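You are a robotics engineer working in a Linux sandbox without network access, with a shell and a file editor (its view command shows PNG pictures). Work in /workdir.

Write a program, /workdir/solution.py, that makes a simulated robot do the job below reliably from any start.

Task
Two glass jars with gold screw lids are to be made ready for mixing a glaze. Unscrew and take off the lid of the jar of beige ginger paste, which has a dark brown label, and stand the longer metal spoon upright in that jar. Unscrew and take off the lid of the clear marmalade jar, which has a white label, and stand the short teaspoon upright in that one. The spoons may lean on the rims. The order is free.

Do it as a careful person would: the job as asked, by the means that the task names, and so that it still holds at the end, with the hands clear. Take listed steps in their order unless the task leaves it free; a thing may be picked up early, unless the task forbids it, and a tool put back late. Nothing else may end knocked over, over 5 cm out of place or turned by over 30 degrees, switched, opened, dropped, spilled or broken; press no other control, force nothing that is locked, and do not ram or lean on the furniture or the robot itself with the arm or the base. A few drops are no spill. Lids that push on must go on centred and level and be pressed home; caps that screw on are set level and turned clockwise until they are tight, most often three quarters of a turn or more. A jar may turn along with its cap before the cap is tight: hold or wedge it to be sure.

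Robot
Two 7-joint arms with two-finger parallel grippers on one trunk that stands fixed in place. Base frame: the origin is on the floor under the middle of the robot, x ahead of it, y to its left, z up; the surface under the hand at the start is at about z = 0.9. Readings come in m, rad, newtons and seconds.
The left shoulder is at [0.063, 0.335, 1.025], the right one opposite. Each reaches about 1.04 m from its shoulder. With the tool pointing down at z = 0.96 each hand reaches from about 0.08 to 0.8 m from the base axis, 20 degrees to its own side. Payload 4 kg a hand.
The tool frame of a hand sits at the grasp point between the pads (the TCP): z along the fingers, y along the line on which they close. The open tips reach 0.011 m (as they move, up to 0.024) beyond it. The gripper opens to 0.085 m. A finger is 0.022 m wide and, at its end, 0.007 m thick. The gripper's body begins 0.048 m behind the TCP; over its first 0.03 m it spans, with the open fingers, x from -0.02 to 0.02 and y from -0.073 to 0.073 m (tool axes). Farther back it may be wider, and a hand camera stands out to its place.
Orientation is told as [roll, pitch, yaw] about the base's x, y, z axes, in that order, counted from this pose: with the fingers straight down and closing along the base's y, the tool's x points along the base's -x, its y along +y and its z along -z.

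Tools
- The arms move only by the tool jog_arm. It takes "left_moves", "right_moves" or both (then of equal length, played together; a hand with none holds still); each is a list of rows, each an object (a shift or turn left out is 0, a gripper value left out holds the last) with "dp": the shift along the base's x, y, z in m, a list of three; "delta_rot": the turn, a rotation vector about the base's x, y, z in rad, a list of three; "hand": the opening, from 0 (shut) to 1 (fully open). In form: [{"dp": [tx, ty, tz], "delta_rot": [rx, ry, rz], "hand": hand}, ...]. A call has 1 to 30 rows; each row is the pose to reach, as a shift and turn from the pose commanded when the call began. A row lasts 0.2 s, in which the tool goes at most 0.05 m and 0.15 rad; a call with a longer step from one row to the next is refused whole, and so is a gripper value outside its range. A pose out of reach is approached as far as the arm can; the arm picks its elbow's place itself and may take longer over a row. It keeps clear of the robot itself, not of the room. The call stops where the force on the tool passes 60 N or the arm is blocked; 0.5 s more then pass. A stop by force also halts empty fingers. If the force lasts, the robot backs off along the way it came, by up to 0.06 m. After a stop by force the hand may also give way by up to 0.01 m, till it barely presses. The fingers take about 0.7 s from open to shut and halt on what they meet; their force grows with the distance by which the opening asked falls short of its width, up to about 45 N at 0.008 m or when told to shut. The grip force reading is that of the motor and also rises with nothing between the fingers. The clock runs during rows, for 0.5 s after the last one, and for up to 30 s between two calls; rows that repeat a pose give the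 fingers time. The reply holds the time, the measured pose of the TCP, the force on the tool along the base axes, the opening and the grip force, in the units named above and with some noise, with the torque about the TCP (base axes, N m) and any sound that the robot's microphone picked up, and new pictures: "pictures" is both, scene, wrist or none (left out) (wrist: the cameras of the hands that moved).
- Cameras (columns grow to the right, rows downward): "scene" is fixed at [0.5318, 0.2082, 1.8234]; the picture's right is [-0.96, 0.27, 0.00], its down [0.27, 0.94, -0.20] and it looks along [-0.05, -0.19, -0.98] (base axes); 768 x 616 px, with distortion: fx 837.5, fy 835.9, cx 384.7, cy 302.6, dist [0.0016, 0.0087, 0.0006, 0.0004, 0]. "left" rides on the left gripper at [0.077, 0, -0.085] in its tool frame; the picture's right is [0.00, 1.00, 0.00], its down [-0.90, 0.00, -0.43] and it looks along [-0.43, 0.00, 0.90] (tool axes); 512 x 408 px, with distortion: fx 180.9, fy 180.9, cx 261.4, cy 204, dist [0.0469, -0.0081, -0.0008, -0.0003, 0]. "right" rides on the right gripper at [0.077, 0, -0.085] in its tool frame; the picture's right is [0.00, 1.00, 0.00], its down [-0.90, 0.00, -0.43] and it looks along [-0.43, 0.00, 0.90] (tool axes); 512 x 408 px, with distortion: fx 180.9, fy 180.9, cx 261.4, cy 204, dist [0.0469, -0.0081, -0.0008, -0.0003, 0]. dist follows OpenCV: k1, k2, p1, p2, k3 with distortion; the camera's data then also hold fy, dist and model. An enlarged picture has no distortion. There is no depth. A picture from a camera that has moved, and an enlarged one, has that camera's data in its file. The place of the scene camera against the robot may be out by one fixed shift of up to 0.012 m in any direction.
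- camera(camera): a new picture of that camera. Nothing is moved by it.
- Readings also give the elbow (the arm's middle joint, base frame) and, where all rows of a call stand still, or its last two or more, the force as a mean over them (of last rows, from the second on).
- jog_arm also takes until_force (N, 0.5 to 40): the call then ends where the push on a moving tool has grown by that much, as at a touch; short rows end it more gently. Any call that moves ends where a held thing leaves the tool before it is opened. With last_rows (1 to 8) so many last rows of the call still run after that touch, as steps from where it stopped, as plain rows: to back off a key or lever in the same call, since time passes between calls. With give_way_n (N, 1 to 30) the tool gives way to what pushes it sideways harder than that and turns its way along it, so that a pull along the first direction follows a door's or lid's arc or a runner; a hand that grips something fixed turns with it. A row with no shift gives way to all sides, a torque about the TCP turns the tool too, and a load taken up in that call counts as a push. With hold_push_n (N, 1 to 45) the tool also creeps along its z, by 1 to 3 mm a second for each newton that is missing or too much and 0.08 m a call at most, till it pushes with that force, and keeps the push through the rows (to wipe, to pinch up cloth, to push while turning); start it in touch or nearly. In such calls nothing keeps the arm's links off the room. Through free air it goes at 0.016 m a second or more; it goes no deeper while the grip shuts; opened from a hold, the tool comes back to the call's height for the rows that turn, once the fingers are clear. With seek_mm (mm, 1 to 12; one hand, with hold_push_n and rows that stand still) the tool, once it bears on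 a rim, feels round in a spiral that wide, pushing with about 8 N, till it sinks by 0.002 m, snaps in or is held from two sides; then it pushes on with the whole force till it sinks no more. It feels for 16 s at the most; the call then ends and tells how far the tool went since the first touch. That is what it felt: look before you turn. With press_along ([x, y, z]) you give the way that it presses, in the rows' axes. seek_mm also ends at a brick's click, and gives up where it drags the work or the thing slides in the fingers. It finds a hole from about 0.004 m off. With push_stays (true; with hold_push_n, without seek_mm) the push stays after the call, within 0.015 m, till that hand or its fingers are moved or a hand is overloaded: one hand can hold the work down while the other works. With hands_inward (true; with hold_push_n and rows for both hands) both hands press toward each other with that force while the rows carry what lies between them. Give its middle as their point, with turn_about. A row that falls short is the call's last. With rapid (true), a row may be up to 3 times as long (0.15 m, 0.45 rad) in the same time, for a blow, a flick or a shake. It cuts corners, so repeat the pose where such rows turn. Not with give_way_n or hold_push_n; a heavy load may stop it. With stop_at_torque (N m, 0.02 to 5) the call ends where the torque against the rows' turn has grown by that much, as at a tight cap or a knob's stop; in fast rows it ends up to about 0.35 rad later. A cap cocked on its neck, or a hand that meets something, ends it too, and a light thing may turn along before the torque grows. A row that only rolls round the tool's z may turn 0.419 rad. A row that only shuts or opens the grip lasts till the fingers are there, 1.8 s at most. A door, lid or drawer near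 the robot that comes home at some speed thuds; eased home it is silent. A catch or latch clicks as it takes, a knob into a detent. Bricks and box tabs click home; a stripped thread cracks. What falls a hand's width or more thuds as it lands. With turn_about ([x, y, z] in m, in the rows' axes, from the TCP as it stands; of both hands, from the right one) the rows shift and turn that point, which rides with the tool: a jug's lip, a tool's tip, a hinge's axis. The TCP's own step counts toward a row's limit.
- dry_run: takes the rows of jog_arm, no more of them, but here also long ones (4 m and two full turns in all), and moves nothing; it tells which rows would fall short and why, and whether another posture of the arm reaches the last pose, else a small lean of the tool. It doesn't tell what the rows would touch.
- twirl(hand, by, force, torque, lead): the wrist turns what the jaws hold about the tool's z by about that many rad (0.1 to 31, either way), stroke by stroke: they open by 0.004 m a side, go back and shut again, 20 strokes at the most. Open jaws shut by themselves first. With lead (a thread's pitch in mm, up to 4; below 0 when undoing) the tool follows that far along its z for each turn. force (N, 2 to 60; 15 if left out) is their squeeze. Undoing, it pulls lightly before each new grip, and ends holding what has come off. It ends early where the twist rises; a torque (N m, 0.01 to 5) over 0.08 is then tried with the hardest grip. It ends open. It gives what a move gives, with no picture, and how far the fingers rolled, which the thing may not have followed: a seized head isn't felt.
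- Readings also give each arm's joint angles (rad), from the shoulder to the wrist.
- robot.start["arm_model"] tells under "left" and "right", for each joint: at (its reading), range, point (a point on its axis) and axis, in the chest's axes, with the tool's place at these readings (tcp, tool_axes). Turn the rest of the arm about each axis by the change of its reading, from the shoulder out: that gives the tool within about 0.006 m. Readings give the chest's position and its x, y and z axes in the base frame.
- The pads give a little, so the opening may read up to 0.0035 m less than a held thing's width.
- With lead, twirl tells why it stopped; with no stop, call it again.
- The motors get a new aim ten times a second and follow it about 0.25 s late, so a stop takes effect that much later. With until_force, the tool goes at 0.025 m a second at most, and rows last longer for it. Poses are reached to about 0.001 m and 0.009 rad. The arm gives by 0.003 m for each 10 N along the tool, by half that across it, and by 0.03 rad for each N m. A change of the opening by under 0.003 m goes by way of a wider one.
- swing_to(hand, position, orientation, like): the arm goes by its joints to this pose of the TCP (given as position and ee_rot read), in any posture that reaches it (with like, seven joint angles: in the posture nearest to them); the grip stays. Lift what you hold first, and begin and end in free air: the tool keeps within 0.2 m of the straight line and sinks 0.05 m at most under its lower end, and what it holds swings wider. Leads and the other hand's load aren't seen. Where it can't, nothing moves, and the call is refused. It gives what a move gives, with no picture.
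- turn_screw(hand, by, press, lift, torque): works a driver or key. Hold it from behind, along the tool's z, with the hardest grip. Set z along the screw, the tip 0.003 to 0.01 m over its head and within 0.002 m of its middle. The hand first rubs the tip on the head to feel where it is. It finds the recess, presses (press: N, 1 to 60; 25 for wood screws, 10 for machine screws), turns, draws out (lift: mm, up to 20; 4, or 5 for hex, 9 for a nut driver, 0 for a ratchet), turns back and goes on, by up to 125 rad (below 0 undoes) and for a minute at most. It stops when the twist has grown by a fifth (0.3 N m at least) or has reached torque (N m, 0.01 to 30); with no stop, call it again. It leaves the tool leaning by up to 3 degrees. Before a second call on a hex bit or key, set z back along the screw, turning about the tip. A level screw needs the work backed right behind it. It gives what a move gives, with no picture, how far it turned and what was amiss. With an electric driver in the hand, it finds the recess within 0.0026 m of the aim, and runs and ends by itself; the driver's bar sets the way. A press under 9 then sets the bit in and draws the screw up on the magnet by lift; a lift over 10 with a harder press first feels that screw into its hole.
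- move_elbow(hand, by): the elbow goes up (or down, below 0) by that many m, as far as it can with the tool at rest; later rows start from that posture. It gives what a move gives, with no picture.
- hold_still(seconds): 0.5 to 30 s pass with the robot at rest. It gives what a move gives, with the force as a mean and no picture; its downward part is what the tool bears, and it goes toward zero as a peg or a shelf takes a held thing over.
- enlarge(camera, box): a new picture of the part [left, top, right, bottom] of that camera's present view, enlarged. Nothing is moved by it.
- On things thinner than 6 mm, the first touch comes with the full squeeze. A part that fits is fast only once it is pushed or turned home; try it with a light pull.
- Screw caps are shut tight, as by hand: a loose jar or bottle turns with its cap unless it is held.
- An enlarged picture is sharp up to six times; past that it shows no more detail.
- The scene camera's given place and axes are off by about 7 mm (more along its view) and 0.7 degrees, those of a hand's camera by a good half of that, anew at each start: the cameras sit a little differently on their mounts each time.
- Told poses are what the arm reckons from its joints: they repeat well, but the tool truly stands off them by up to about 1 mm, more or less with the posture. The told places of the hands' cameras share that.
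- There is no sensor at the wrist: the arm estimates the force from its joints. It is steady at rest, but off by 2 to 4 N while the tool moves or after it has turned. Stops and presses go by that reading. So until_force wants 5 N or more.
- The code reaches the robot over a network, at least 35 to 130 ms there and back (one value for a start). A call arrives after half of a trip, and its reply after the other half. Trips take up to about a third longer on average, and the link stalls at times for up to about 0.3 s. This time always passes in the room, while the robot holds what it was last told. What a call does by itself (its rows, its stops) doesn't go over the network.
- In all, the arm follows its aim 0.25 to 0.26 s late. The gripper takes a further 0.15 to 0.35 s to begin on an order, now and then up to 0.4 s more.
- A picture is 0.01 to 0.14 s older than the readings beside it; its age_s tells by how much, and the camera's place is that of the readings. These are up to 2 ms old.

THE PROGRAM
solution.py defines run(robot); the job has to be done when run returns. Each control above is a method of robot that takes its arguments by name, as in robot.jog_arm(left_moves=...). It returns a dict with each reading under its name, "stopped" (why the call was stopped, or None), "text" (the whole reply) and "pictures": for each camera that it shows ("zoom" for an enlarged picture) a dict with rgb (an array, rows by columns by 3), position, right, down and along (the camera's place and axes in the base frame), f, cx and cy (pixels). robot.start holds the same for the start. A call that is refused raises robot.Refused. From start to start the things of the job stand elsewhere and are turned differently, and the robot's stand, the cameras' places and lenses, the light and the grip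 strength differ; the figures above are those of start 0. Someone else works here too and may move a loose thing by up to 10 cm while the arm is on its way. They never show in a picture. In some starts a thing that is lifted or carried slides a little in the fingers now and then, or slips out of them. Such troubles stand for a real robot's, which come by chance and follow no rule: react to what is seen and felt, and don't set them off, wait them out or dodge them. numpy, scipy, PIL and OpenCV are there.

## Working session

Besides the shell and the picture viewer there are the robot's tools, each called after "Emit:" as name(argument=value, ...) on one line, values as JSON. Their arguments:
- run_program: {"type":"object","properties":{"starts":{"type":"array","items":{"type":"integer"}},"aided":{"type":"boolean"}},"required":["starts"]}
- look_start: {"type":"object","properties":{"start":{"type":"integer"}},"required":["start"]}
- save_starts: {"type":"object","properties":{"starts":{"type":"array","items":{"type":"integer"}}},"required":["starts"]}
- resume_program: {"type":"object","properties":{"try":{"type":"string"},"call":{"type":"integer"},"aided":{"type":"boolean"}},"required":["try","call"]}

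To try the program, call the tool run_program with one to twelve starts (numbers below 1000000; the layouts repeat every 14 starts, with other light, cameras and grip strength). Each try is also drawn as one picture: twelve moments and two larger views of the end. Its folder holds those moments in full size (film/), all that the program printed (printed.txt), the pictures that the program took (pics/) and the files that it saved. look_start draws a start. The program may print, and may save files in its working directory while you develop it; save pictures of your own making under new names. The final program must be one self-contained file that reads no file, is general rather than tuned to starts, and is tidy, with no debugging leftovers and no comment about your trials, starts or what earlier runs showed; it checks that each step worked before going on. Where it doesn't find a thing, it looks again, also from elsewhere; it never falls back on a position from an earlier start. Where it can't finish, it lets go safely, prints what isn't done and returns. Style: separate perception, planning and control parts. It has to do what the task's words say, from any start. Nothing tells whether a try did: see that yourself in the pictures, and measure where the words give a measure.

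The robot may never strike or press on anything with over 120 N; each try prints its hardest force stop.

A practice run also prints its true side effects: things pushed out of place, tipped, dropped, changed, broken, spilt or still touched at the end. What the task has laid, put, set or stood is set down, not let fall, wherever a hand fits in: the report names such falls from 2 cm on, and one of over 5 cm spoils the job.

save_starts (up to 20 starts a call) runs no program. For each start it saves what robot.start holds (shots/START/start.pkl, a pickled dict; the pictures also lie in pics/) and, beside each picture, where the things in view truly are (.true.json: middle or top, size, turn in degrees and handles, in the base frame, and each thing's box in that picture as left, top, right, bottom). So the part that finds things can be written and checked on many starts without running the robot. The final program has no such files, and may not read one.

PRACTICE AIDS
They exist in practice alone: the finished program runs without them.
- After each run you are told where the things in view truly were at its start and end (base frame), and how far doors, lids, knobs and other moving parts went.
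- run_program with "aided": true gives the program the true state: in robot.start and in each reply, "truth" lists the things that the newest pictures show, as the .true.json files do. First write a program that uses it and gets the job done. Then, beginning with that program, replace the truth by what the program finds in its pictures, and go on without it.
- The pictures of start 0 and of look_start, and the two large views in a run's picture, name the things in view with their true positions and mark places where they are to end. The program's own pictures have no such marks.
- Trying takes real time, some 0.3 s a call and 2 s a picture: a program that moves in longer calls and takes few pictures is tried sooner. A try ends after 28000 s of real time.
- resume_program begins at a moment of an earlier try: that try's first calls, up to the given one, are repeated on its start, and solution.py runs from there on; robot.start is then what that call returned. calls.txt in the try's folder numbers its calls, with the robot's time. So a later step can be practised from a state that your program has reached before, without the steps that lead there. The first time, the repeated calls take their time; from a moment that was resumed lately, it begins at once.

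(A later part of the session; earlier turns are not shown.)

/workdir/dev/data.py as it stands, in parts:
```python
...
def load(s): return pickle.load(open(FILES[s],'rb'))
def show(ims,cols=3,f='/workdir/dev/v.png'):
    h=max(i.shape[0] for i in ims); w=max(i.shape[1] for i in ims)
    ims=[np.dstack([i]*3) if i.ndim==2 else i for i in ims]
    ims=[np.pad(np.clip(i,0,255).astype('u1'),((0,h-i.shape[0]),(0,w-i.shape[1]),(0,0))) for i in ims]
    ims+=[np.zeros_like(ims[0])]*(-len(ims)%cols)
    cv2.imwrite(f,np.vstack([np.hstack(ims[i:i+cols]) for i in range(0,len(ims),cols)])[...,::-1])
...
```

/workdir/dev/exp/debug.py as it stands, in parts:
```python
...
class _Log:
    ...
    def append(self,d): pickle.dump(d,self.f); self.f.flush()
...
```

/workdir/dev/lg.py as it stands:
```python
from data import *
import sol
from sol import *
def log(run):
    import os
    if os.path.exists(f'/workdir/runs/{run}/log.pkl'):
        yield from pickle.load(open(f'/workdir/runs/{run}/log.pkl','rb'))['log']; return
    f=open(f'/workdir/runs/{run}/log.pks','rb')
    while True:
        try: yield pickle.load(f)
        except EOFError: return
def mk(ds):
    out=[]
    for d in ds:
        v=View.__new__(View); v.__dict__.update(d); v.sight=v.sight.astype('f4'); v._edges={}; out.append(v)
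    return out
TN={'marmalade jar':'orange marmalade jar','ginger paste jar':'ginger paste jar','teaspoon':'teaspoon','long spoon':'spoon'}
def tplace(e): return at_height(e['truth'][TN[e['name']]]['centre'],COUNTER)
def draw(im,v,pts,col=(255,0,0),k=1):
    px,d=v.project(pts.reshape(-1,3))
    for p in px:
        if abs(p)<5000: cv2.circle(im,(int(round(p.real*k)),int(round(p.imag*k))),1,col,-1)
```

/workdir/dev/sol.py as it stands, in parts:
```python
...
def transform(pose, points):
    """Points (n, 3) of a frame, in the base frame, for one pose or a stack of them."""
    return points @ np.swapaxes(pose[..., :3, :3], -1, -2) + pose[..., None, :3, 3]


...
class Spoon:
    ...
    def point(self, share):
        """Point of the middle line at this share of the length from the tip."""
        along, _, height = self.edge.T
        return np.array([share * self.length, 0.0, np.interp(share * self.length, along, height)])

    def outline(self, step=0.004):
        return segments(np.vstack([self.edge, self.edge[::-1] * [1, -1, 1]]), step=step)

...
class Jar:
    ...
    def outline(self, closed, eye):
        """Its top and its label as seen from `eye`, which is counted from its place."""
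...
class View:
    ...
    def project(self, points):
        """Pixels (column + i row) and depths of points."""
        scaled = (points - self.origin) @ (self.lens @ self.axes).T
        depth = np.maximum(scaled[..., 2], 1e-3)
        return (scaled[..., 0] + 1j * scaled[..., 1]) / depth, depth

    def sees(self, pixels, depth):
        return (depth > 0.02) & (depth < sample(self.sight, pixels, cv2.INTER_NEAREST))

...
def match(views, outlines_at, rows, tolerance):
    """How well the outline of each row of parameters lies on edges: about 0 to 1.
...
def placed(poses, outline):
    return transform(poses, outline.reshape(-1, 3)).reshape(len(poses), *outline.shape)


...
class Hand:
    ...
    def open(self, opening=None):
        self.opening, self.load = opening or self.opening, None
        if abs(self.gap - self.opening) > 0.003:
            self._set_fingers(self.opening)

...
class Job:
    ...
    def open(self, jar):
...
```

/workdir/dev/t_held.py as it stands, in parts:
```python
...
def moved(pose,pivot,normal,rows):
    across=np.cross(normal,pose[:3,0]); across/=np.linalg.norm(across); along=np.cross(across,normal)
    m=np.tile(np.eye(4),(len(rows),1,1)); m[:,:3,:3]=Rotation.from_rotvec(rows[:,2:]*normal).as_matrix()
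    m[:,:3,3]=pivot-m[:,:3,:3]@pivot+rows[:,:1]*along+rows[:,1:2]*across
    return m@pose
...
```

```bash
cd /workdir/dev; ls -la held_res.pkl; cat > t_held3.py <<'E'
from t_held import *
R=pickle.load(open('held_res.pkl','rb'))
def key(r,P):
    sp=r['sp']; p=sp.point(.9) if r['neck'] else sp.point(.05)
    return transform(P,p[None])[0]
def err(r,P):
    T=moved(r['guess'],r['pivot'],r['normal'],r['ref'][None])[0]
    d=key(r,P)-key(r,T); d=d-T[:3,0]*(d@T[:3,0])*.5
    return np.linalg.norm(d)*1000
def old(r):
    P,s=r['old']; return P if s>max(r['un']+.08,.35) else r['guess']
def new(k,m,floor):
    def f(r):
        x,s=max(r['fits'],key=lambda f:f[1]-k*abs(f[0][2]))
        return moved(r['guess'],r['pivot'],r['normal'],x[None])[0] if s-k*abs(x[2])>max(r['un']+m,floor) else r['guess']
    return f
for neck in (True,False):
    S=[r for r in R if r['neck']==neck]; print('neck',neck,len(S))
    for n,f in [('none',lambda r:r['guess']),('old',old)]+[(f'new {k} {m} {fl}',new(k,m,fl)) for k in (0,.15,.3,.5) for m in (.05,.08,.12) for fl in (.28,.35)]:
        E=np.array([err(r,f(r)) for r in S]); print(f'{n:20s} mean {E.mean():.2f} >6: {(E>6).sum()} >10: {(E>10).sum()} >15: {(E>15).sum()} max {E.max():.0f}')
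f=new(.3,.08,.28)
for r in R:
    if max(err(r,f(r)),err(r,old(r)),err(r,r['guess']))>8:
        x,s=max(r['fits'],key=lambda f:f[1]-.3*abs(f[0][2]))
        print(r['run'],r['time'],r['name'][:4],r['neck'],'ref',(r['ref']*[1000,1000,57.3]).round(0),'fit',(x*[1000,1000,57.3]).round(0),f"un {r['un']:.2f} s {s:.2f} e none {err(r,r['guess']):.0f} old {err(r,old(r)):.0f} new {err(r,f(r)):.0f}")
E
python3 t_held3.py
```

```text
-rw-r--r-- 1 agent agent 342916 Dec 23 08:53 held_res.pkl
neck True 118
none                 mean 13.47 >6: 112 >10: 101 >15: 24 max 50
old                  mean 13.40 >6: 112 >10: 100 >15: 20 max 52
new 0 0.05 0.28      mean 13.21 >6: 112 >10: 97 >15: 24 max 59
new 0 0.05 0.35      mean 13.20 >6: 112 >10: 97 >15: 24 max 59
new 0 0.08 0.28      mean 13.03 >6: 112 >10: 98 >15: 20 max 50
new 0 0.08 0.35      mean 13.03 >6: 112 >10: 98 >15: 20 max 50
new 0 0.12 0.28      mean 13.06 >6: 112 >10: 99 >15: 19 max 50
new 0 0.12 0.35      mean 13.06 >6: 112 >10: 99 >15: 19 max 50
new 0.15 0.05 0.28   mean 13.09 >6: 111 >10: 98 >15: 21 max 59
new 0.15 0.05 0.35   mean 13.17 >6: 111 >10: 98 >15: 22 max 59
new 0.15 0.08 0.28   mean 13.10 >6: 112 >10: 100 >15: 19 max 50
new 0.15 0.08 0.35   mean 13.19 >6: 112 >10: 100 >15: 20 max 50
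new 0.15 0.12 0.28   mean 13.12 >6: 112 >10: 100 >15: 20 max 50
new 0.15 0.12 0.35   mean 13.21 >6: 112 >10: 100 >15: 21 max 50
new 0.3 0.05 0.28    mean 13.09 >6: 112 >10: 99 >15: 21 max 50
new 0.3 0.05 0.35    mean 13.17 >6: 112 >10: 99 >15: 22 max 50
new 0.3 0.08 0.28    mean 13.11 >6: 112 >10: 101 >15: 19 max 50
new 0.3 0.08 0.35    mean 13.19 >6: 112 >10: 101 >15: 20 max 50
new 0.3 0.12 0.28    mean 13.11 >6: 112 >10: 100 >15: 20 max 50
new 0.3 0.12 0.35    mean 13.19 >6: 112 >10: 100 >15: 21 max 50
new 0.5 0.05 0.28    mean 13.08 >6: 111 >10: 100 >15: 21 max 50
new 0.5 0.05 0.35    mean 13.16 >6: 111 >10: 100 >15: 22 max 50
new 0.5 0.08 0.28    mean 13.05 >6: 111 >10: 100 >15: 19 max 50
new 0.5 0.08 0.35    mean 13.13 >6: 111 >10: 100 >15: 20 max 50
new 0.5 0.12 0.28    mean 13.07 >6: 112 >10: 99 >15: 20 max 50
new 0.5 0.12 0.35    mean 13.15 >6: 112 >10: 99 >15: 21 max 50
neck False 165
none                 mean 3.75 >6: 34 >10: 12 >15: 3 max 27
old                  mean 3.85 >6: 34 >10: 9 >15: 2 max 16
new 0 0.05 0.28      mean 3.94 >6: 35 >10: 8 >15: 2 max 16
new 0 0.05 0.35      mean 3.94 >6: 35 >10: 8 >15: 2 max 16
new 0 0.08 0.28      mean 3.85 >6: 34 >10: 8 >15: 2 max 16
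new 0 0.08 0.35      mean 3.85 >6: 34 >10: 8 >15: 2 max 16
new 0 0.12 0.28      mean 3.79 >6: 35 >10: 8 >15: 2 max 16
new 0 0.12 0.35      mean 3.79 >6: 35 >10: 8 >15: 2 max 16
new 0.15 0.05 0.28   mean 3.91 >6: 35 >10: 8 >15: 2 max 16
new 0.15 0.05 0.35   mean 3.91 >6: 35 >10: 8 >15: 2 max 16
new 0.15 0.08 0.28   mean 3.85 >6: 34 >10: 8 >15: 2 max 16
new 0.15 0.08 0.35   mean 3.85 >6: 34 >10: 8 >15: 2 max 16
new 0.15 0.12 0.28   mean 3.81 >6: 36 >10: 8 >15: 2 max 16
new 0.15 0.12 0.35   mean 3.81 >6: 36 >10: 8 >15: 2 max 16
new 0.3 0.05 0.28    mean 3.93 >6: 34 >10: 8 >15: 2 max 16
new 0.3 0.05 0.35    mean 3.93 >6: 34 >10: 8 >15: 2 max 16
new 0.3 0.08 0.28    mean 3.86 >6: 35 >10: 8 >15: 2 max 16
new 0.3 0.08 0.35    mean 3.86 >6: 35 >10: 8 >15: 2 max 16
new 0.3 0.12 0.28    mean 3.81 >6: 36 >10: 8 >15: 2 max 16
new 0.3 0.12 0.35    mean 3.81 >6: 36 >10: 8 >15: 2 max 16
new 0.5 0.05 0.28    mean 3.89 >6: 34 >10: 8 >15: 2 max 16
new 0.5 0.05 0.35    mean 3.89 >6: 34 >10: 8 >15: 2 max 16
new 0.5 0.08 0.28    mean 3.84 >6: 35 >10: 8 >15: 2 max 16
new 0.5 0.08 0.35    mean 3.84 >6: 35 >10: 8 >15: 2 max 16
new 0.5 0.12 0.28    mean 3.78 >6: 36 >10: 8 >15: 2 max 16
new 0.5 0.12 0.35    mean 3.78 >6: 36 >10: 8 >15: 2 max 16
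021_start10 170.5 teas True ref [ -3.   1. -10.] fit [-1. -1. -0.] un 0.63 s 0.63 e none 10 old 10 new 10
021_start10 173.1 teas True ref [ -3.   1. -10.] fit [-1. -1. -2.] un 0.52 s 0.56 e none 10 old 10 new 10
021_start10 246.9 long True ref [ -2.   1. -10.] fit [ 1.  3. -2.] un 0.38 s 0.41 e none 14 old 14 new 14
021_start10 249.6 long True ref [ -2.   1. -10.] fit [ 1.  2. -4.] un 0.37 s 0.41 e none 14 old 14 new 14
021_start10 596.7 teas False ref [-2.  0.  1.] fit [-7. -1. -4.] un 0.39 s 0.79 e none 2 old 9 new 9
021_start12 310.3 teas True ref [  1.   1. -13.] fit [ 1. -6.  2.] un 0.34 s 0.40 e none 13 old 13 new 13
021_start12 312.7 teas True ref [  1.   1. -13.] fit [  2.  -4. -16.] un 0.20 s 0.52 e none 13 old 10 new 7
021_start12 347.6 teas False ref [21.  0. -1.] fit [15.  5. -3.] un 0.08 s 0.20 e none 11 old 11 new 11
021_start12 348.9 teas False ref [21.  0. -1.] fit [17.  5. -3.] un 0.09 s 0.20 e none 11 old 11 new 11
021_start12 350.9 teas False ref [21.  0. -1.] fit [-14.  -3.   8.] un 0.10 s 0.26 e none 11 old 11 new 11
021_start12 607.5 long True ref [-4. -1.  9.] fit [-5. -2. -0.] un 0.33 s 0.48 e none 12 old 14 new 14
021_start12 610.0 long True ref [1. 1. 9.] fit [ 1. -0.  1.] un 0.49 s 0.49 e none 14 old 14 new 14
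021_start12 645.0 long False ref [ 2.  1. -4.] fit [ 0.  6. -2.] un 0.17 s 0.46 e none 14 old 3 new 3
021_start13 630.6 long True ref [ -2.   1. -14.] fit [ 4.  3. -3.] un 0.30 s 0.34 e none 19 old 19 new 19
021_start13 633.1 long True ref [ -2.   1. -14.] fit [ 4.  4. -3.] un 0.28 s 0.35 e none 19 old 19 new 19
021_start3 462.4 teas True ref [ -1.   2. -13.] fit [-0. -1.  0.] un 0.45 s 0.45 e none 12 old 12 new 12
021_start3 465.2 teas True ref [ -1.   1. -13.] fit [-0.  0.  0.] un 0.42 s 0.43 e none 13 old 13 new 13
021_start3 919.7 long True ref [ -4.   3. -20.] fit [-5. -1. -0.] un 0.43 s 0.46 e none 26 old 26 new 26
021_start3 922.6 long True ref [ -4.   3. -20.] fit [-4. -1. -0.] un 0.40 s 0.43 e none 26 old 26 new 26
021_start4 344.1 teas True ref [ -1.   0. -11.] fit [-1. -3.  1.] un 0.49 s 0.51 e none 12 old 12 new 12
021_start4 346.6 teas True ref [ -1.   0. -11.] fit [ 2.  2. -1.] un 0.52 s 0.53 e none 12 old 12 new 12
021_start4 601.4 long True ref [ -1.   1. -11.] fit [-0. -0. -1.] un 0.60 s 0.60 e none 14 old 14 new 14
021_start4 603.9 long True ref [ -1.   1. -11.] fit [ 1.  0. -2.] un 0.55 s 0.56 e none 14 old 14 new 14
021_start4 641.1 long False ref [ 0.  5. -8.] fit [-1.  4. -9.] un 0.06 s 0.62 e none 27 old 3 new 3
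021_start8 407.7 teas True ref [ -0.   1. -12.] fit [ -3.  -5. -16.] un 0.40 s 0.51 e none 12 old 12 new 12
021_start8 410.4 teas True ref [ -0.   1. -12.] fit [ 2.  2. -2.] un 0.50 s 0.51 e none 12 old 12 new 12
021_start8 609.4 long True ref [ -1.   2. -10.] fit [ 1.  3. -1.] un 0.38 s 0.44 e none 12 old 12 new 12
021_start8 612.1 long True ref [ -2.   2. -10.] fit [ 1.  4. -1.] un 0.36 s 0.41 e none 12 old 12 new 12
021_start9 449.1 teas True ref [ -1.   1. -10.] fit [ -4.  -8. -17.] un 0.43 s 0.51 e none 10 old 10 new 10
021_start9 451.8 teas True ref [ -1.   1. -10.] fit [-2.  1. -1.] un 0.55 s 0.54 e none 10 old 10 new 10
021_start9 663.5 long True ref [  6.   2. -18.] fit [  9.   2. -10.] un 0.05 s 0.37 e none 22 old 12 new 12
021_start9 666.1 long True ref [-3.  0. -9.] fit [-2. -1.  1.] un 0.34 s 0.36 e none 12 old 12 new 12
023_start25 292.4 teas True ref [-2.  1. -9.] fit [-1.  0.  1.] un 0.62 s 0.62 e none 9 old 9 new 9
023_start25 295.0 teas True ref [-2.  1. -9.] fit [-1. -2.  1.] un 0.52 s 0.52 e none 9 old 9 new 9
023_start25 629.8 long True ref [ -3.   1. -12.] fit [-4. -1. -1.] un 0.41 s 0.43 e none 17 old 17 new 17
023_start25 632.4 long True ref [ -3.   1. -12.] fit [-4. -0. -0.] un 0.40 s 0.45 e none 17 old 17 new 17
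023_start28 399.8 teas True ref [ -2.  -0. -10.] fit [ 1.  0. -1.] un 0.67 s 0.67 e none 10 old 10 new 10
023_start28 402.2 teas True ref [ -2.  -0. -10.] fit [ 0. -1. -1.] un 0.60 s 0.61 e none 10 old 10 new 10
023_start28 693.1 long True ref [ -2.   1. -14.] fit [-0.  1. -3.] un 0.40 s 0.52 e none 18 old 14 new 15
023_start28 695.5 long True ref [-3. -1. -9.] fit [-1. -2.  0.] un 0.46 s 0.48 e none 14 old 14 new 14
023_start29 257.1 teas True ref [ -1.   1. -10.] fit [-1.  1.  0.] un 0.58 s 0.58 e none 9 old 9 new 9
023_start29 259.5 teas True ref [ -1.   1. -10.] fit [-1.  1.  0.] un 0.53 s 0.54 e none 9 old 9 new 9
023_start29 573.3 long True ref [  1.   2. -10.] fit [ 1.  3. -1.] un 0.50 s 0.57 e none 11 old 11 new 11
023_start29 575.8 long True ref [  1.   2. -10.] fit [ 1.  3. -1.] un 0.51 s 0.54 e none 11 old 11 new 11
023_start30 299.2 teas True ref [ -3.   1. -10.] fit [-6. -5.  4.] un 0.42 s 0.48 e none 10 old 10 new 10
023_start30 301.7 teas True ref [ -3.   1. -10.] fit [ -7.  -5. -16.] un 0.27 s 0.50 e none 10 old 6 new 13
023_start30 571.2 long True ref [ -2.   2. -10.] fit [-1.  2. -1.] un 0.51 s 0.52 e none 13 old 13 new 13
023_start30 573.8 long True ref [ -2.   2. -10.] fit [-1.  1. -1.] un 0.49 s 0.49 e none 13 old 13 new 13
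023_start33 280.2 teas True ref [ -1.   1. -12.] fit [ -2.  -7. -18.] un 0.53 s 0.58 e none 11 old 11 new 11
023_start33 282.8 teas True ref [ -1.   1. -12.] fit [0. 1. 0.] un 0.52 s 0.53 e none 11 old 11 new 11
023_start33 377.4 teas False ref [-6. -1.  6.] fit [-5. -6.  5.] un 0.14 s 0.85 e none 13 old 4 new 4
023_start33 381.0 teas False ref [-1.  0. -4.] fit [ 1. -0.  0.] un 0.75 s 0.76 e none 8 old 8 new 8
023_start33 528.6 long True ref [ -2.   1. -10.] fit [-1.  1. -1.] un 0.44 s 0.44 e none 13 old 13 new 13
023_start33 531.2 long True ref [ -2.   1. -10.] fit [-1.  0. -2.] un 0.41 s 0.42 e none 13 old 13 new 13
023_start33 621.9 long False ref [-5.  0. -1.] fit [-5.  3.  3.] un 0.20 s 0.57 e none 4 old 11 new 10
023_start34 419.1 teas True ref [ -3.   0. -14.] fit [ 1.  1. -2.] un 0.59 s 0.60 e none 15 old 15 new 15
023_start34 421.7 teas True ref [ -3.   0. -14.] fit [ 0.  2. -3.] un 0.52 s 0.59 e none 15 old 15 new 15
023_start34 456.8 teas False ref [-2. -0.  1.] fit [ 6. -3.  2.] un 0.40 s 0.75 e none 2 old 8 new 7
023_start34 458.3 teas False ref [-11.   0.  -5.] fit [-1.  0.  0.] un 0.81 s 0.81 e none 10 old 10 new 10
023_start34 460.3 teas False ref [-11.   1.  -5.] fit [ 2. -0. -0.] un 0.66 s 0.67 e none 11 old 11 new 11
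023_start34 756.0 long True ref [ -4.   0. -12.] fit [-3. -2. -2.] un 0.36 s 0.43 e none 18 old 18 new 18
023_start34 758.6 long True ref [  1.   3. -11.] fit [ 2.  1. -0.] un 0.50 s 0.51 e none 12 old 12 new 12
023_start35 279.2 teas True ref [ -1.   0. -10.] fit [0. 1. 0.] un 0.53 s 0.53 e none 10 old 10 new 10
023_start35 281.5 teas True ref [ -1.   0. -10.] fit [ 2.  2. -1.] un 0.56 s 0.57 e none 10 old 10 new 10
023_start35 311.5 teas False ref [-1.  0. -1.] fit [ 3. -0.  3.] un 0.31 s 0.69 e none 2 old 9 new 10
023_start35 312.6 teas False ref [-4.  1. -4.] fit [ 1. -0. -0.] un 0.70 s 0.70 e none 10 old 10 new 10
023_start35 314.5 teas False ref [-4.  1. -4.] fit [ 3. -1. -1.] un 0.68 s 0.71 e none 9 old 9 new 9
023_start35 470.2 long True ref [  1.   2. -11.] fit [ 1.  3. -0.] un 0.47 s 0.48 e none 14 old 14 new 14
023_start35 472.8 long True ref [  1.   2. -11.] fit [ 1.  3. -1.] un 0.37 s 0.43 e none 14 old 14 new 14
029_start20 383.0 teas True ref [ -0.   0. -13.] fit [ 1. -1.  2.] un 0.36 s 0.42 e none 14 old 14 new 14
029_start20 385.5 teas True ref [  0.   0. -13.] fit [-3. -7.  7.] un 0.39 s 0.41 e none 14 old 14 new 14
029_start20 597.6 long True ref [ -3.   1. -10.] fit [-1. -1. -0.] un 0.54 s 0.54 e none 13 old 13 new 13
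029_start20 600.1 long True ref [ -3.   0. -10.] fit [-1. -1. -0.] un 0.53 s 0.54 e none 14 old 14 new 14
029_start21 577.4 teas True ref [ -3.   1. -16.] fit [ 2. -1.  0.] un 0.47 s 0.47 e none 16 old 16 new 16
029_start21 579.8 teas True ref [ -4.   1. -16.] fit [-6. -7.  3.] un 0.41 s 0.47 e none 16 old 16 new 16
029_start21 914.0 long True ref [ -2.   1. -11.] fit [-0.  1. -0.] un 0.46 s 0.47 e none 15 old 15 new 15
029_start21 916.5 long True ref [ -2.   1. -11.] fit [-0.  1. -1.] un 0.45 s 0.45 e none 15 old 15 new 15
029_start21 945.9 long False ref [-3.  1. -4.] fit [-4.  4. -2.] un 0.14 s 0.57 e none 12 old 3 new 3
029_start22 265.0 teas True ref [ -2.   0. -10.] fit [-1. -1.  2.] un 0.52 s 0.50 e none 10 old 10 new 10
029_start22 267.4 teas True ref [-2.  0. -9.] fit [-1. -2.  1.] un 0.50 s 0.50 e none 10 old 10 new 10
029_start22 457.1 long True ref [ -0.   2. -10.] fit [-0. -0. -2.] un 0.52 s 0.57 e none 13 old 13 new 13
029_start22 459.6 long True ref [ -0.   2. -10.] fit [-0. -0. -2.] un 0.52 s 0.55 e none 13 old 13 new 13
029_start23 283.8 teas True ref [  1.   1. -13.] fit [  1.  -6. -17.] un 0.44 s 0.58 e none 13 old 13 new 13
029_start23 286.5 teas True ref [  1.   1. -13.] fit [ 2.  0. -1.] un 0.54 s 0.55 e none 13 old 13 new 13
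029_start23 496.3 long True ref [  2.   3. -14.] fit [ 6.  3. -7.] un 0.13 s 0.45 e none 17 old 12 new 12
029_start23 499.0 long True ref [-4. -1. -8.] fit [ 1. -1.  1.] un 0.44 s 0.44 e none 12 old 12 new 12
029_start23 536.1 long False ref [-4.  1. -4.] fit [-1.  0. -2.] un 0.04 s 0.44 e none 11 old 5 new 4
029_start24 285.0 teas True ref [-1.  1. -9.] fit [0. 2. 1.] un 0.64 s 0.74 e none 9 old 12 new 12
029_start24 287.5 teas True ref [ -1.  -1. -11.] fit [-1. -3.  0.] un 0.51 s 0.51 e none 12 old 12 new 12
029_start24 572.5 long True ref [ -0.   2. -10.] fit [ 0.  3. -0.] un 0.55 s 0.64 e none 12 old 14 new 14
029_start24 575.0 long True ref [ 0. -1. -9.] fit [ 0. -0.  1.] un 0.59 s 0.59 e none 14 old 14 new 14
029_start26 427.5 teas True ref [ -2.  -1. -10.] fit [-0.  1. -0.] un 0.55 s 0.56 e none 11 old 11 new 11
029_start26 429.9 teas True ref [ -2.  -1. -10.] fit [ -2.  -7. -14.] un 0.51 s 0.58 e none 11 old 11 new 11
029_start26 626.9 long True ref [-4. -0. 10.] fit [ 2. -1.  2.] un 0.54 s 0.56 e none 14 old 14 new 14
029_start26 629.4 long True ref [-3. -0. 10.] fit [-4. -2.  1.] un 0.51 s 0.54 e none 14 old 14 new 14
029_start27 283.0 teas True ref [ -2.   1. -11.] fit [-2. -2.  3.] un 0.61 s 0.63 e none 11 old 11 new 11
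029_start27 285.4 teas True ref [ -2.   1. -11.] fit [-2. -3.  1.] un 0.52 s 0.54 e none 11 old 11 new 11
029_start27 474.8 long True ref [ -3.   1. -10.] fit [-2. -0. -0.] un 0.52 s 0.52 e none 13 old 13 new 13
029_start27 477.4 long True ref [ -3.   1. -10.] fit [-1.  1. -0.] un 0.49 s 0.49 e none 13 old 13 new 13
029_start31 278.7 teas True ref [ -2.  -1. -11.] fit [-0. -2.  0.] un 0.41 s 0.41 e none 13 old 13 new 13
029_start31 281.4 teas True ref [ -2.  -1. -11.] fit [-1. -2.  1.] un 0.43 s 0.44 e none 13 old 13 new 13
030_start31 429.9 teas True ref [ -3.   0. -16.] fit [ 1. -8.  6.] un 0.34 s 0.47 e none 17 old 15 new 15
030_start31 432.6 teas True ref [ -3.   8. -21.] fit [-3.  6. -4.] un 0.31 s 0.38 e none 14 old 14 new 14
030_start31 848.8 long True ref [ -3.   0. -14.] fit [ 4.  3. -2.] un 0.42 s 0.46 e none 20 old 20 new 20
030_start31 851.5 long True ref [ -3.   0. -14.] fit [ 3.  2. -2.] un 0.37 s 0.40 e none 20 old 20 new 20
030_start32 486.6 teas True ref [ -2.   1. -11.] fit [ -1.  -5. -15.] un 0.47 s 0.54 e none 11 old 11 new 11
030_start32 489.2 teas True ref [ -2.   1. -11.] fit [ 0.  3. -1.] un 0.51 s 0.54 e none 10 old 10 new 10
030_start32 764.4 long True ref [ -1.   1. -10.] fit [ 2.  3. -1.] un 0.50 s 0.54 e none 12 old 12 new 12
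030_start32 767.1 long True ref [ -1.   1. -10.] fit [ 3.  3. -2.] un 0.52 s 0.54 e none 12 old 12 new 12
030_start36 273.3 teas True ref [ -1.   1. -18.] fit [-2. -5.  3.] un 0.35 s 0.39 e none 18 old 18 new 18
030_start36 275.7 teas True ref [ -1.   1. -18.] fit [-2. -1.  0.] un 0.40 s 0.42 e none 18 old 18 new 18
030_start36 490.9 long True ref [ -0.   1. -13.] fit [ 6.  3. -2.] un 0.35 s 0.39 e none 17 old 17 new 17
030_start36 493.4 long True ref [ -0.   1. -13.] fit [ 1.  5. -4.] un 0.35 s 0.38 e none 17 old 17 new 17
030_start37 445.1 teas True ref [ -2.   1. -14.] fit [-2. -3. -0.] un 0.43 s 0.43 e none 14 old 14 new 14
030_start37 447.5 teas True ref [ -2.   1. -14.] fit [-2. -2.  1.] un 0.46 s 0.45 e none 14 old 14 new 14
030_start37 659.1 long True ref [-3. -5. 24.] fit [-1. -1. 13.] un 0.24 s 0.50 e none 30 old 51 new 13
030_start37 661.4 long True ref [-16.  19.  20.] fit [22.  7. -6.] un 0.34 s 0.42 e none 50 old 52 new 50
030_start37 823.9 long True ref [-5. -1. 11.] fit [-4. -0.  1.] un 0.47 s 0.51 e none 15 old 15 new 15
030_start37 826.3 long True ref [-5. -1. 11.] fit [-4. -2.  2.] un 0.45 s 0.48 e none 15 old 15 new 15
030_start38 465.9 teas True ref [  0.   1. -12.] fit [ 0.  3. -4.] un 0.45 s 0.48 e none 11 old 11 new 11
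030_start38 468.4 teas True ref [  0.   1. -12.] fit [ -2.  -5. -15.] un 0.31 s 0.46 e none 11 old 10 new 11
030_start38 917.3 long True ref [ -1.   2. -15.] fit [ 0.  1. -4.] un 0.36 s 0.54 e none 19 old 14 new 14
030_start38 920.2 long True ref [ -2.   1. -11.] fit [ 2.  2. -2.] un 0.52 s 0.54 e none 14 old 14 new 14
030_start38 1093.7 long True ref [ -2.   1. -10.] fit [ 1.  3. -0.] un 0.67 s 0.71 e none 14 old 14 new 14
030_start38 1096.1 long True ref [ -2.   1. -10.] fit [-1.  3.  0.] un 0.66 s 0.71 e none 14 old 14 new 14
030_start40 455.9 teas True ref [ -2.   0. -13.] fit [-3.  2. -2.] un 0.40 s 0.48 e none 14 old 14 new 14
030_start40 458.5 teas True ref [ -3.   0. -13.] fit [ -5.  -7. -14.] un 0.25 s 0.54 e none 14 old 8 new 8
030_start40 487.4 teas False ref [ 0.  0. -2.] fit [ 4. -3.  3.] un 0.35 s 0.54 e none 4 old 12 new 13
030_start40 488.9 teas False ref [-4.  1. -7.] fit [-2. -1. -1.] un 0.47 s 0.49 e none 15 old 15 new 15
030_start40 491.1 teas False ref [-3.  1. -7.] fit [ 3. -1. -2.] un 0.37 s 0.40 e none 16 old 16 new 16
030_start40 672.9 long True ref [-3. -1. 10.] fit [5. 1. 0.] un 0.55 s 0.57 e none 14 old 14 new 14
030_start40 675.4 long True ref [-3. -1. 10.] fit [8. 0. 0.] un 0.52 s 0.54 e none 14 old 14 new 14
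```

```bash
cd /workdir/dev; cat > t_held4.py <<'E'
from t_held import *
C=pickle.load(open('held_cases.pkl','rb')); R=pickle.load(open('held_res.pkl','rb'))
for e,r in zip(C,R):
    sp,t=e['sp'],e['truth']; mid=np.array([sp.length/2,0,.0475*sp.length])
    pts=mid+np.array(list(itertools.product((-.5,.5),repeat=3)))*t['size']
    def res(x):
        P=moved(e['guess'],r['pivot'],e['normal'],x[None])[0]; z=transform(P,pts)[:,2]
        return np.r_[(transform(P,mid[None])[0]-t['centre'])*1000,(z.min()-t['foot_top_z'][0])*1000,(z.max()-t['foot_top_z'][1])*1000,x[1]*200,x[2]*3]
    r['ref']=least_squares(res,np.zeros(3),x_scale=[.001,.001,.01]).x
pickle.dump(R,open('held_res.pkl','wb'))
E
python3 t_held4.py; sed -i 's/for k in (0,.15,.3,.5) for m in (.05,.08,.12) for fl in (.28,.35)/for k in (.15,.3,.6) for m in (.08,.12) for fl in (.33,)/; s/>8:/>9 and r["neck"]:/' t_held3.py; python3 t_held3.py | cut -c1-150 | head -50
```

```text
neck True 118
none                 mean 3.00 >6: 9 >10: 5 >15: 2 max 36
old                  mean 3.35 >6: 9 >10: 7 >15: 4 max 38
new 0.15 0.08 0.33   mean 3.42 >6: 10 >10: 8 >15: 6 max 36
new 0.15 0.12 0.33   mean 3.16 >6: 9 >10: 6 >15: 4 max 36
new 0.3 0.08 0.33    mean 3.18 >6: 9 >10: 7 >15: 4 max 36
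new 0.3 0.12 0.33    mean 3.21 >6: 10 >10: 7 >15: 4 max 36
new 0.6 0.08 0.33    mean 2.92 >6: 8 >10: 5 >15: 2 max 36
new 0.6 0.12 0.33    mean 2.92 >6: 8 >10: 5 >15: 2 max 36
neck False 165
none                 mean 3.72 >6: 33 >10: 9 >15: 1 max 32
old                  mean 3.80 >6: 33 >10: 8 >15: 0 max 13
new 0.15 0.08 0.33   mean 3.80 >6: 33 >10: 8 >15: 0 max 13
new 0.15 0.12 0.33   mean 3.75 >6: 34 >10: 8 >15: 0 max 13
new 0.3 0.08 0.33    mean 3.79 >6: 33 >10: 8 >15: 0 max 13
new 0.3 0.12 0.33    mean 3.74 >6: 34 >10: 8 >15: 0 max 13
new 0.6 0.08 0.33    mean 3.75 >6: 33 >10: 8 >15: 0 max 13
new 0.6 0.12 0.33    mean 3.71 >6: 34 >10: 8 >15: 0 max 13
021_start12 312.7 teas True ref [ 2. -0. -3.] fit [  2.  -4. -16.] un 0.20 s 0.52 e none 4 old 11 new 17
021_start3 919.7 long True ref [-3.  2. -9.] fit [-5. -1. -0.] un 0.43 s 0.46 e none 11 old 11 new 11
021_start3 922.6 long True ref [-3.  1. -9.] fit [-4. -1. -0.] un 0.40 s 0.43 e none 11 old 11 new 11
021_start9 663.5 long True ref [ 7.  1. -9.] fit [  9.   2. -10.] un 0.05 s 0.37 e none 11 old 1 new 1
023_start30 301.7 teas True ref [-3. -0. -0.] fit [ -7.  -5. -16.] un 0.27 s 0.50 e none 1 old 4 new 22
030_start37 659.1 long True ref [-3. -3. 14.] fit [-1. -1. 13.] un 0.24 s 0.50 e none 17 old 37 new 1
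030_start37 661.4 long True ref [-15.  21.   9.] fit [22.  7. -6.] un 0.34 s 0.42 e none 36 old 38 new 36
030_start38 468.4 teas True ref [ 1.  0. -2.] fit [ -2.  -5. -15.] un 0.31 s 0.46 e none 2 old 19 new 2
030_start40 458.5 teas True ref [-2. -1. -4.] fit [ -5.  -7. -14.] un 0.25 s 0.54 e none 5 old 18 new 18
```

```bash
cd /workdir/dev; cat > v_held2.py <<'E'
from t_held import *
C=pickle.load(open('held_cases.pkl','rb')); R=pickle.load(open('held_res.pkl','rb'))
want=[('021_start12',312.7),('023_start30',301.7),('030_start38',468.4),('030_start40',458.5)]
ims=[]
for e,r in zip(C,R):
    if any(e['run']==a and abs(e['time']-b)<.2 for a,b in want):
        sp=e['sp']; x,s=max(r['fits'],key=lambda f:f[1]-.3*abs(f[0][2])); P=moved(r['guess'],r['pivot'],r['normal'],x[None])[0]
        for v in mk(e['views']):
            mid=transform(e['guess'],sp.point(.5)[None])[0]; d=mid-v.origin; d/=np.linalg.norm(d)
            ol=sp.outline(); sc=[match([v],lambda rows,_:placed(Q[None],ol),np.zeros((1,3)),.0008)[0] for Q in (e['guess'],P)]
            px,dp=v.project(transform(e['guess'],ol[:,0])); print(e['run'],'axis',round(abs(d@e['guess'][:3,0]),2),'normal',round(abs(d@e['normal']),2),np.round(sc,2),'seen',v.sees(px[None],dp[None]).mean().round(2))
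            im=v.rgb.copy(); im[np.isfinite(v.sight)&(v.sight<np.median(dp))]//=2
            draw(im,v,transform(e['guess'],sp.outline(.008)[:,0]),(0,255,0)); draw(im,v,transform(P,sp.outline(.008)[:,0]),(255,0,0)); ims.append(im)
show(ims,4)
E
python3 v_held2.py
```

```text
021_start12 axis 0.63 normal 0.0 [0.24 0.36] seen 0.49
021_start12 axis 1.0 normal 0.03 [-0.13  0.64] seen 0.5
023_start30 axis 0.67 normal 0.03 [0.41 0.47] seen 0.55
023_start30 axis 1.0 normal 0.04 [0.07 0.54] seen 0.5
030_start38 axis 0.62 normal 0.01 [0.44 0.51] seen 0.49
030_start38 axis 1.0 normal 0.05 [-0.05  0.4 ] seen 0.51
030_start40 axis 0.6 normal 0.04 [0.34 0.56] seen 0.53
030_start40 axis 1.0 normal 0.05 [0.02 0.5 ] seen 0.5
```

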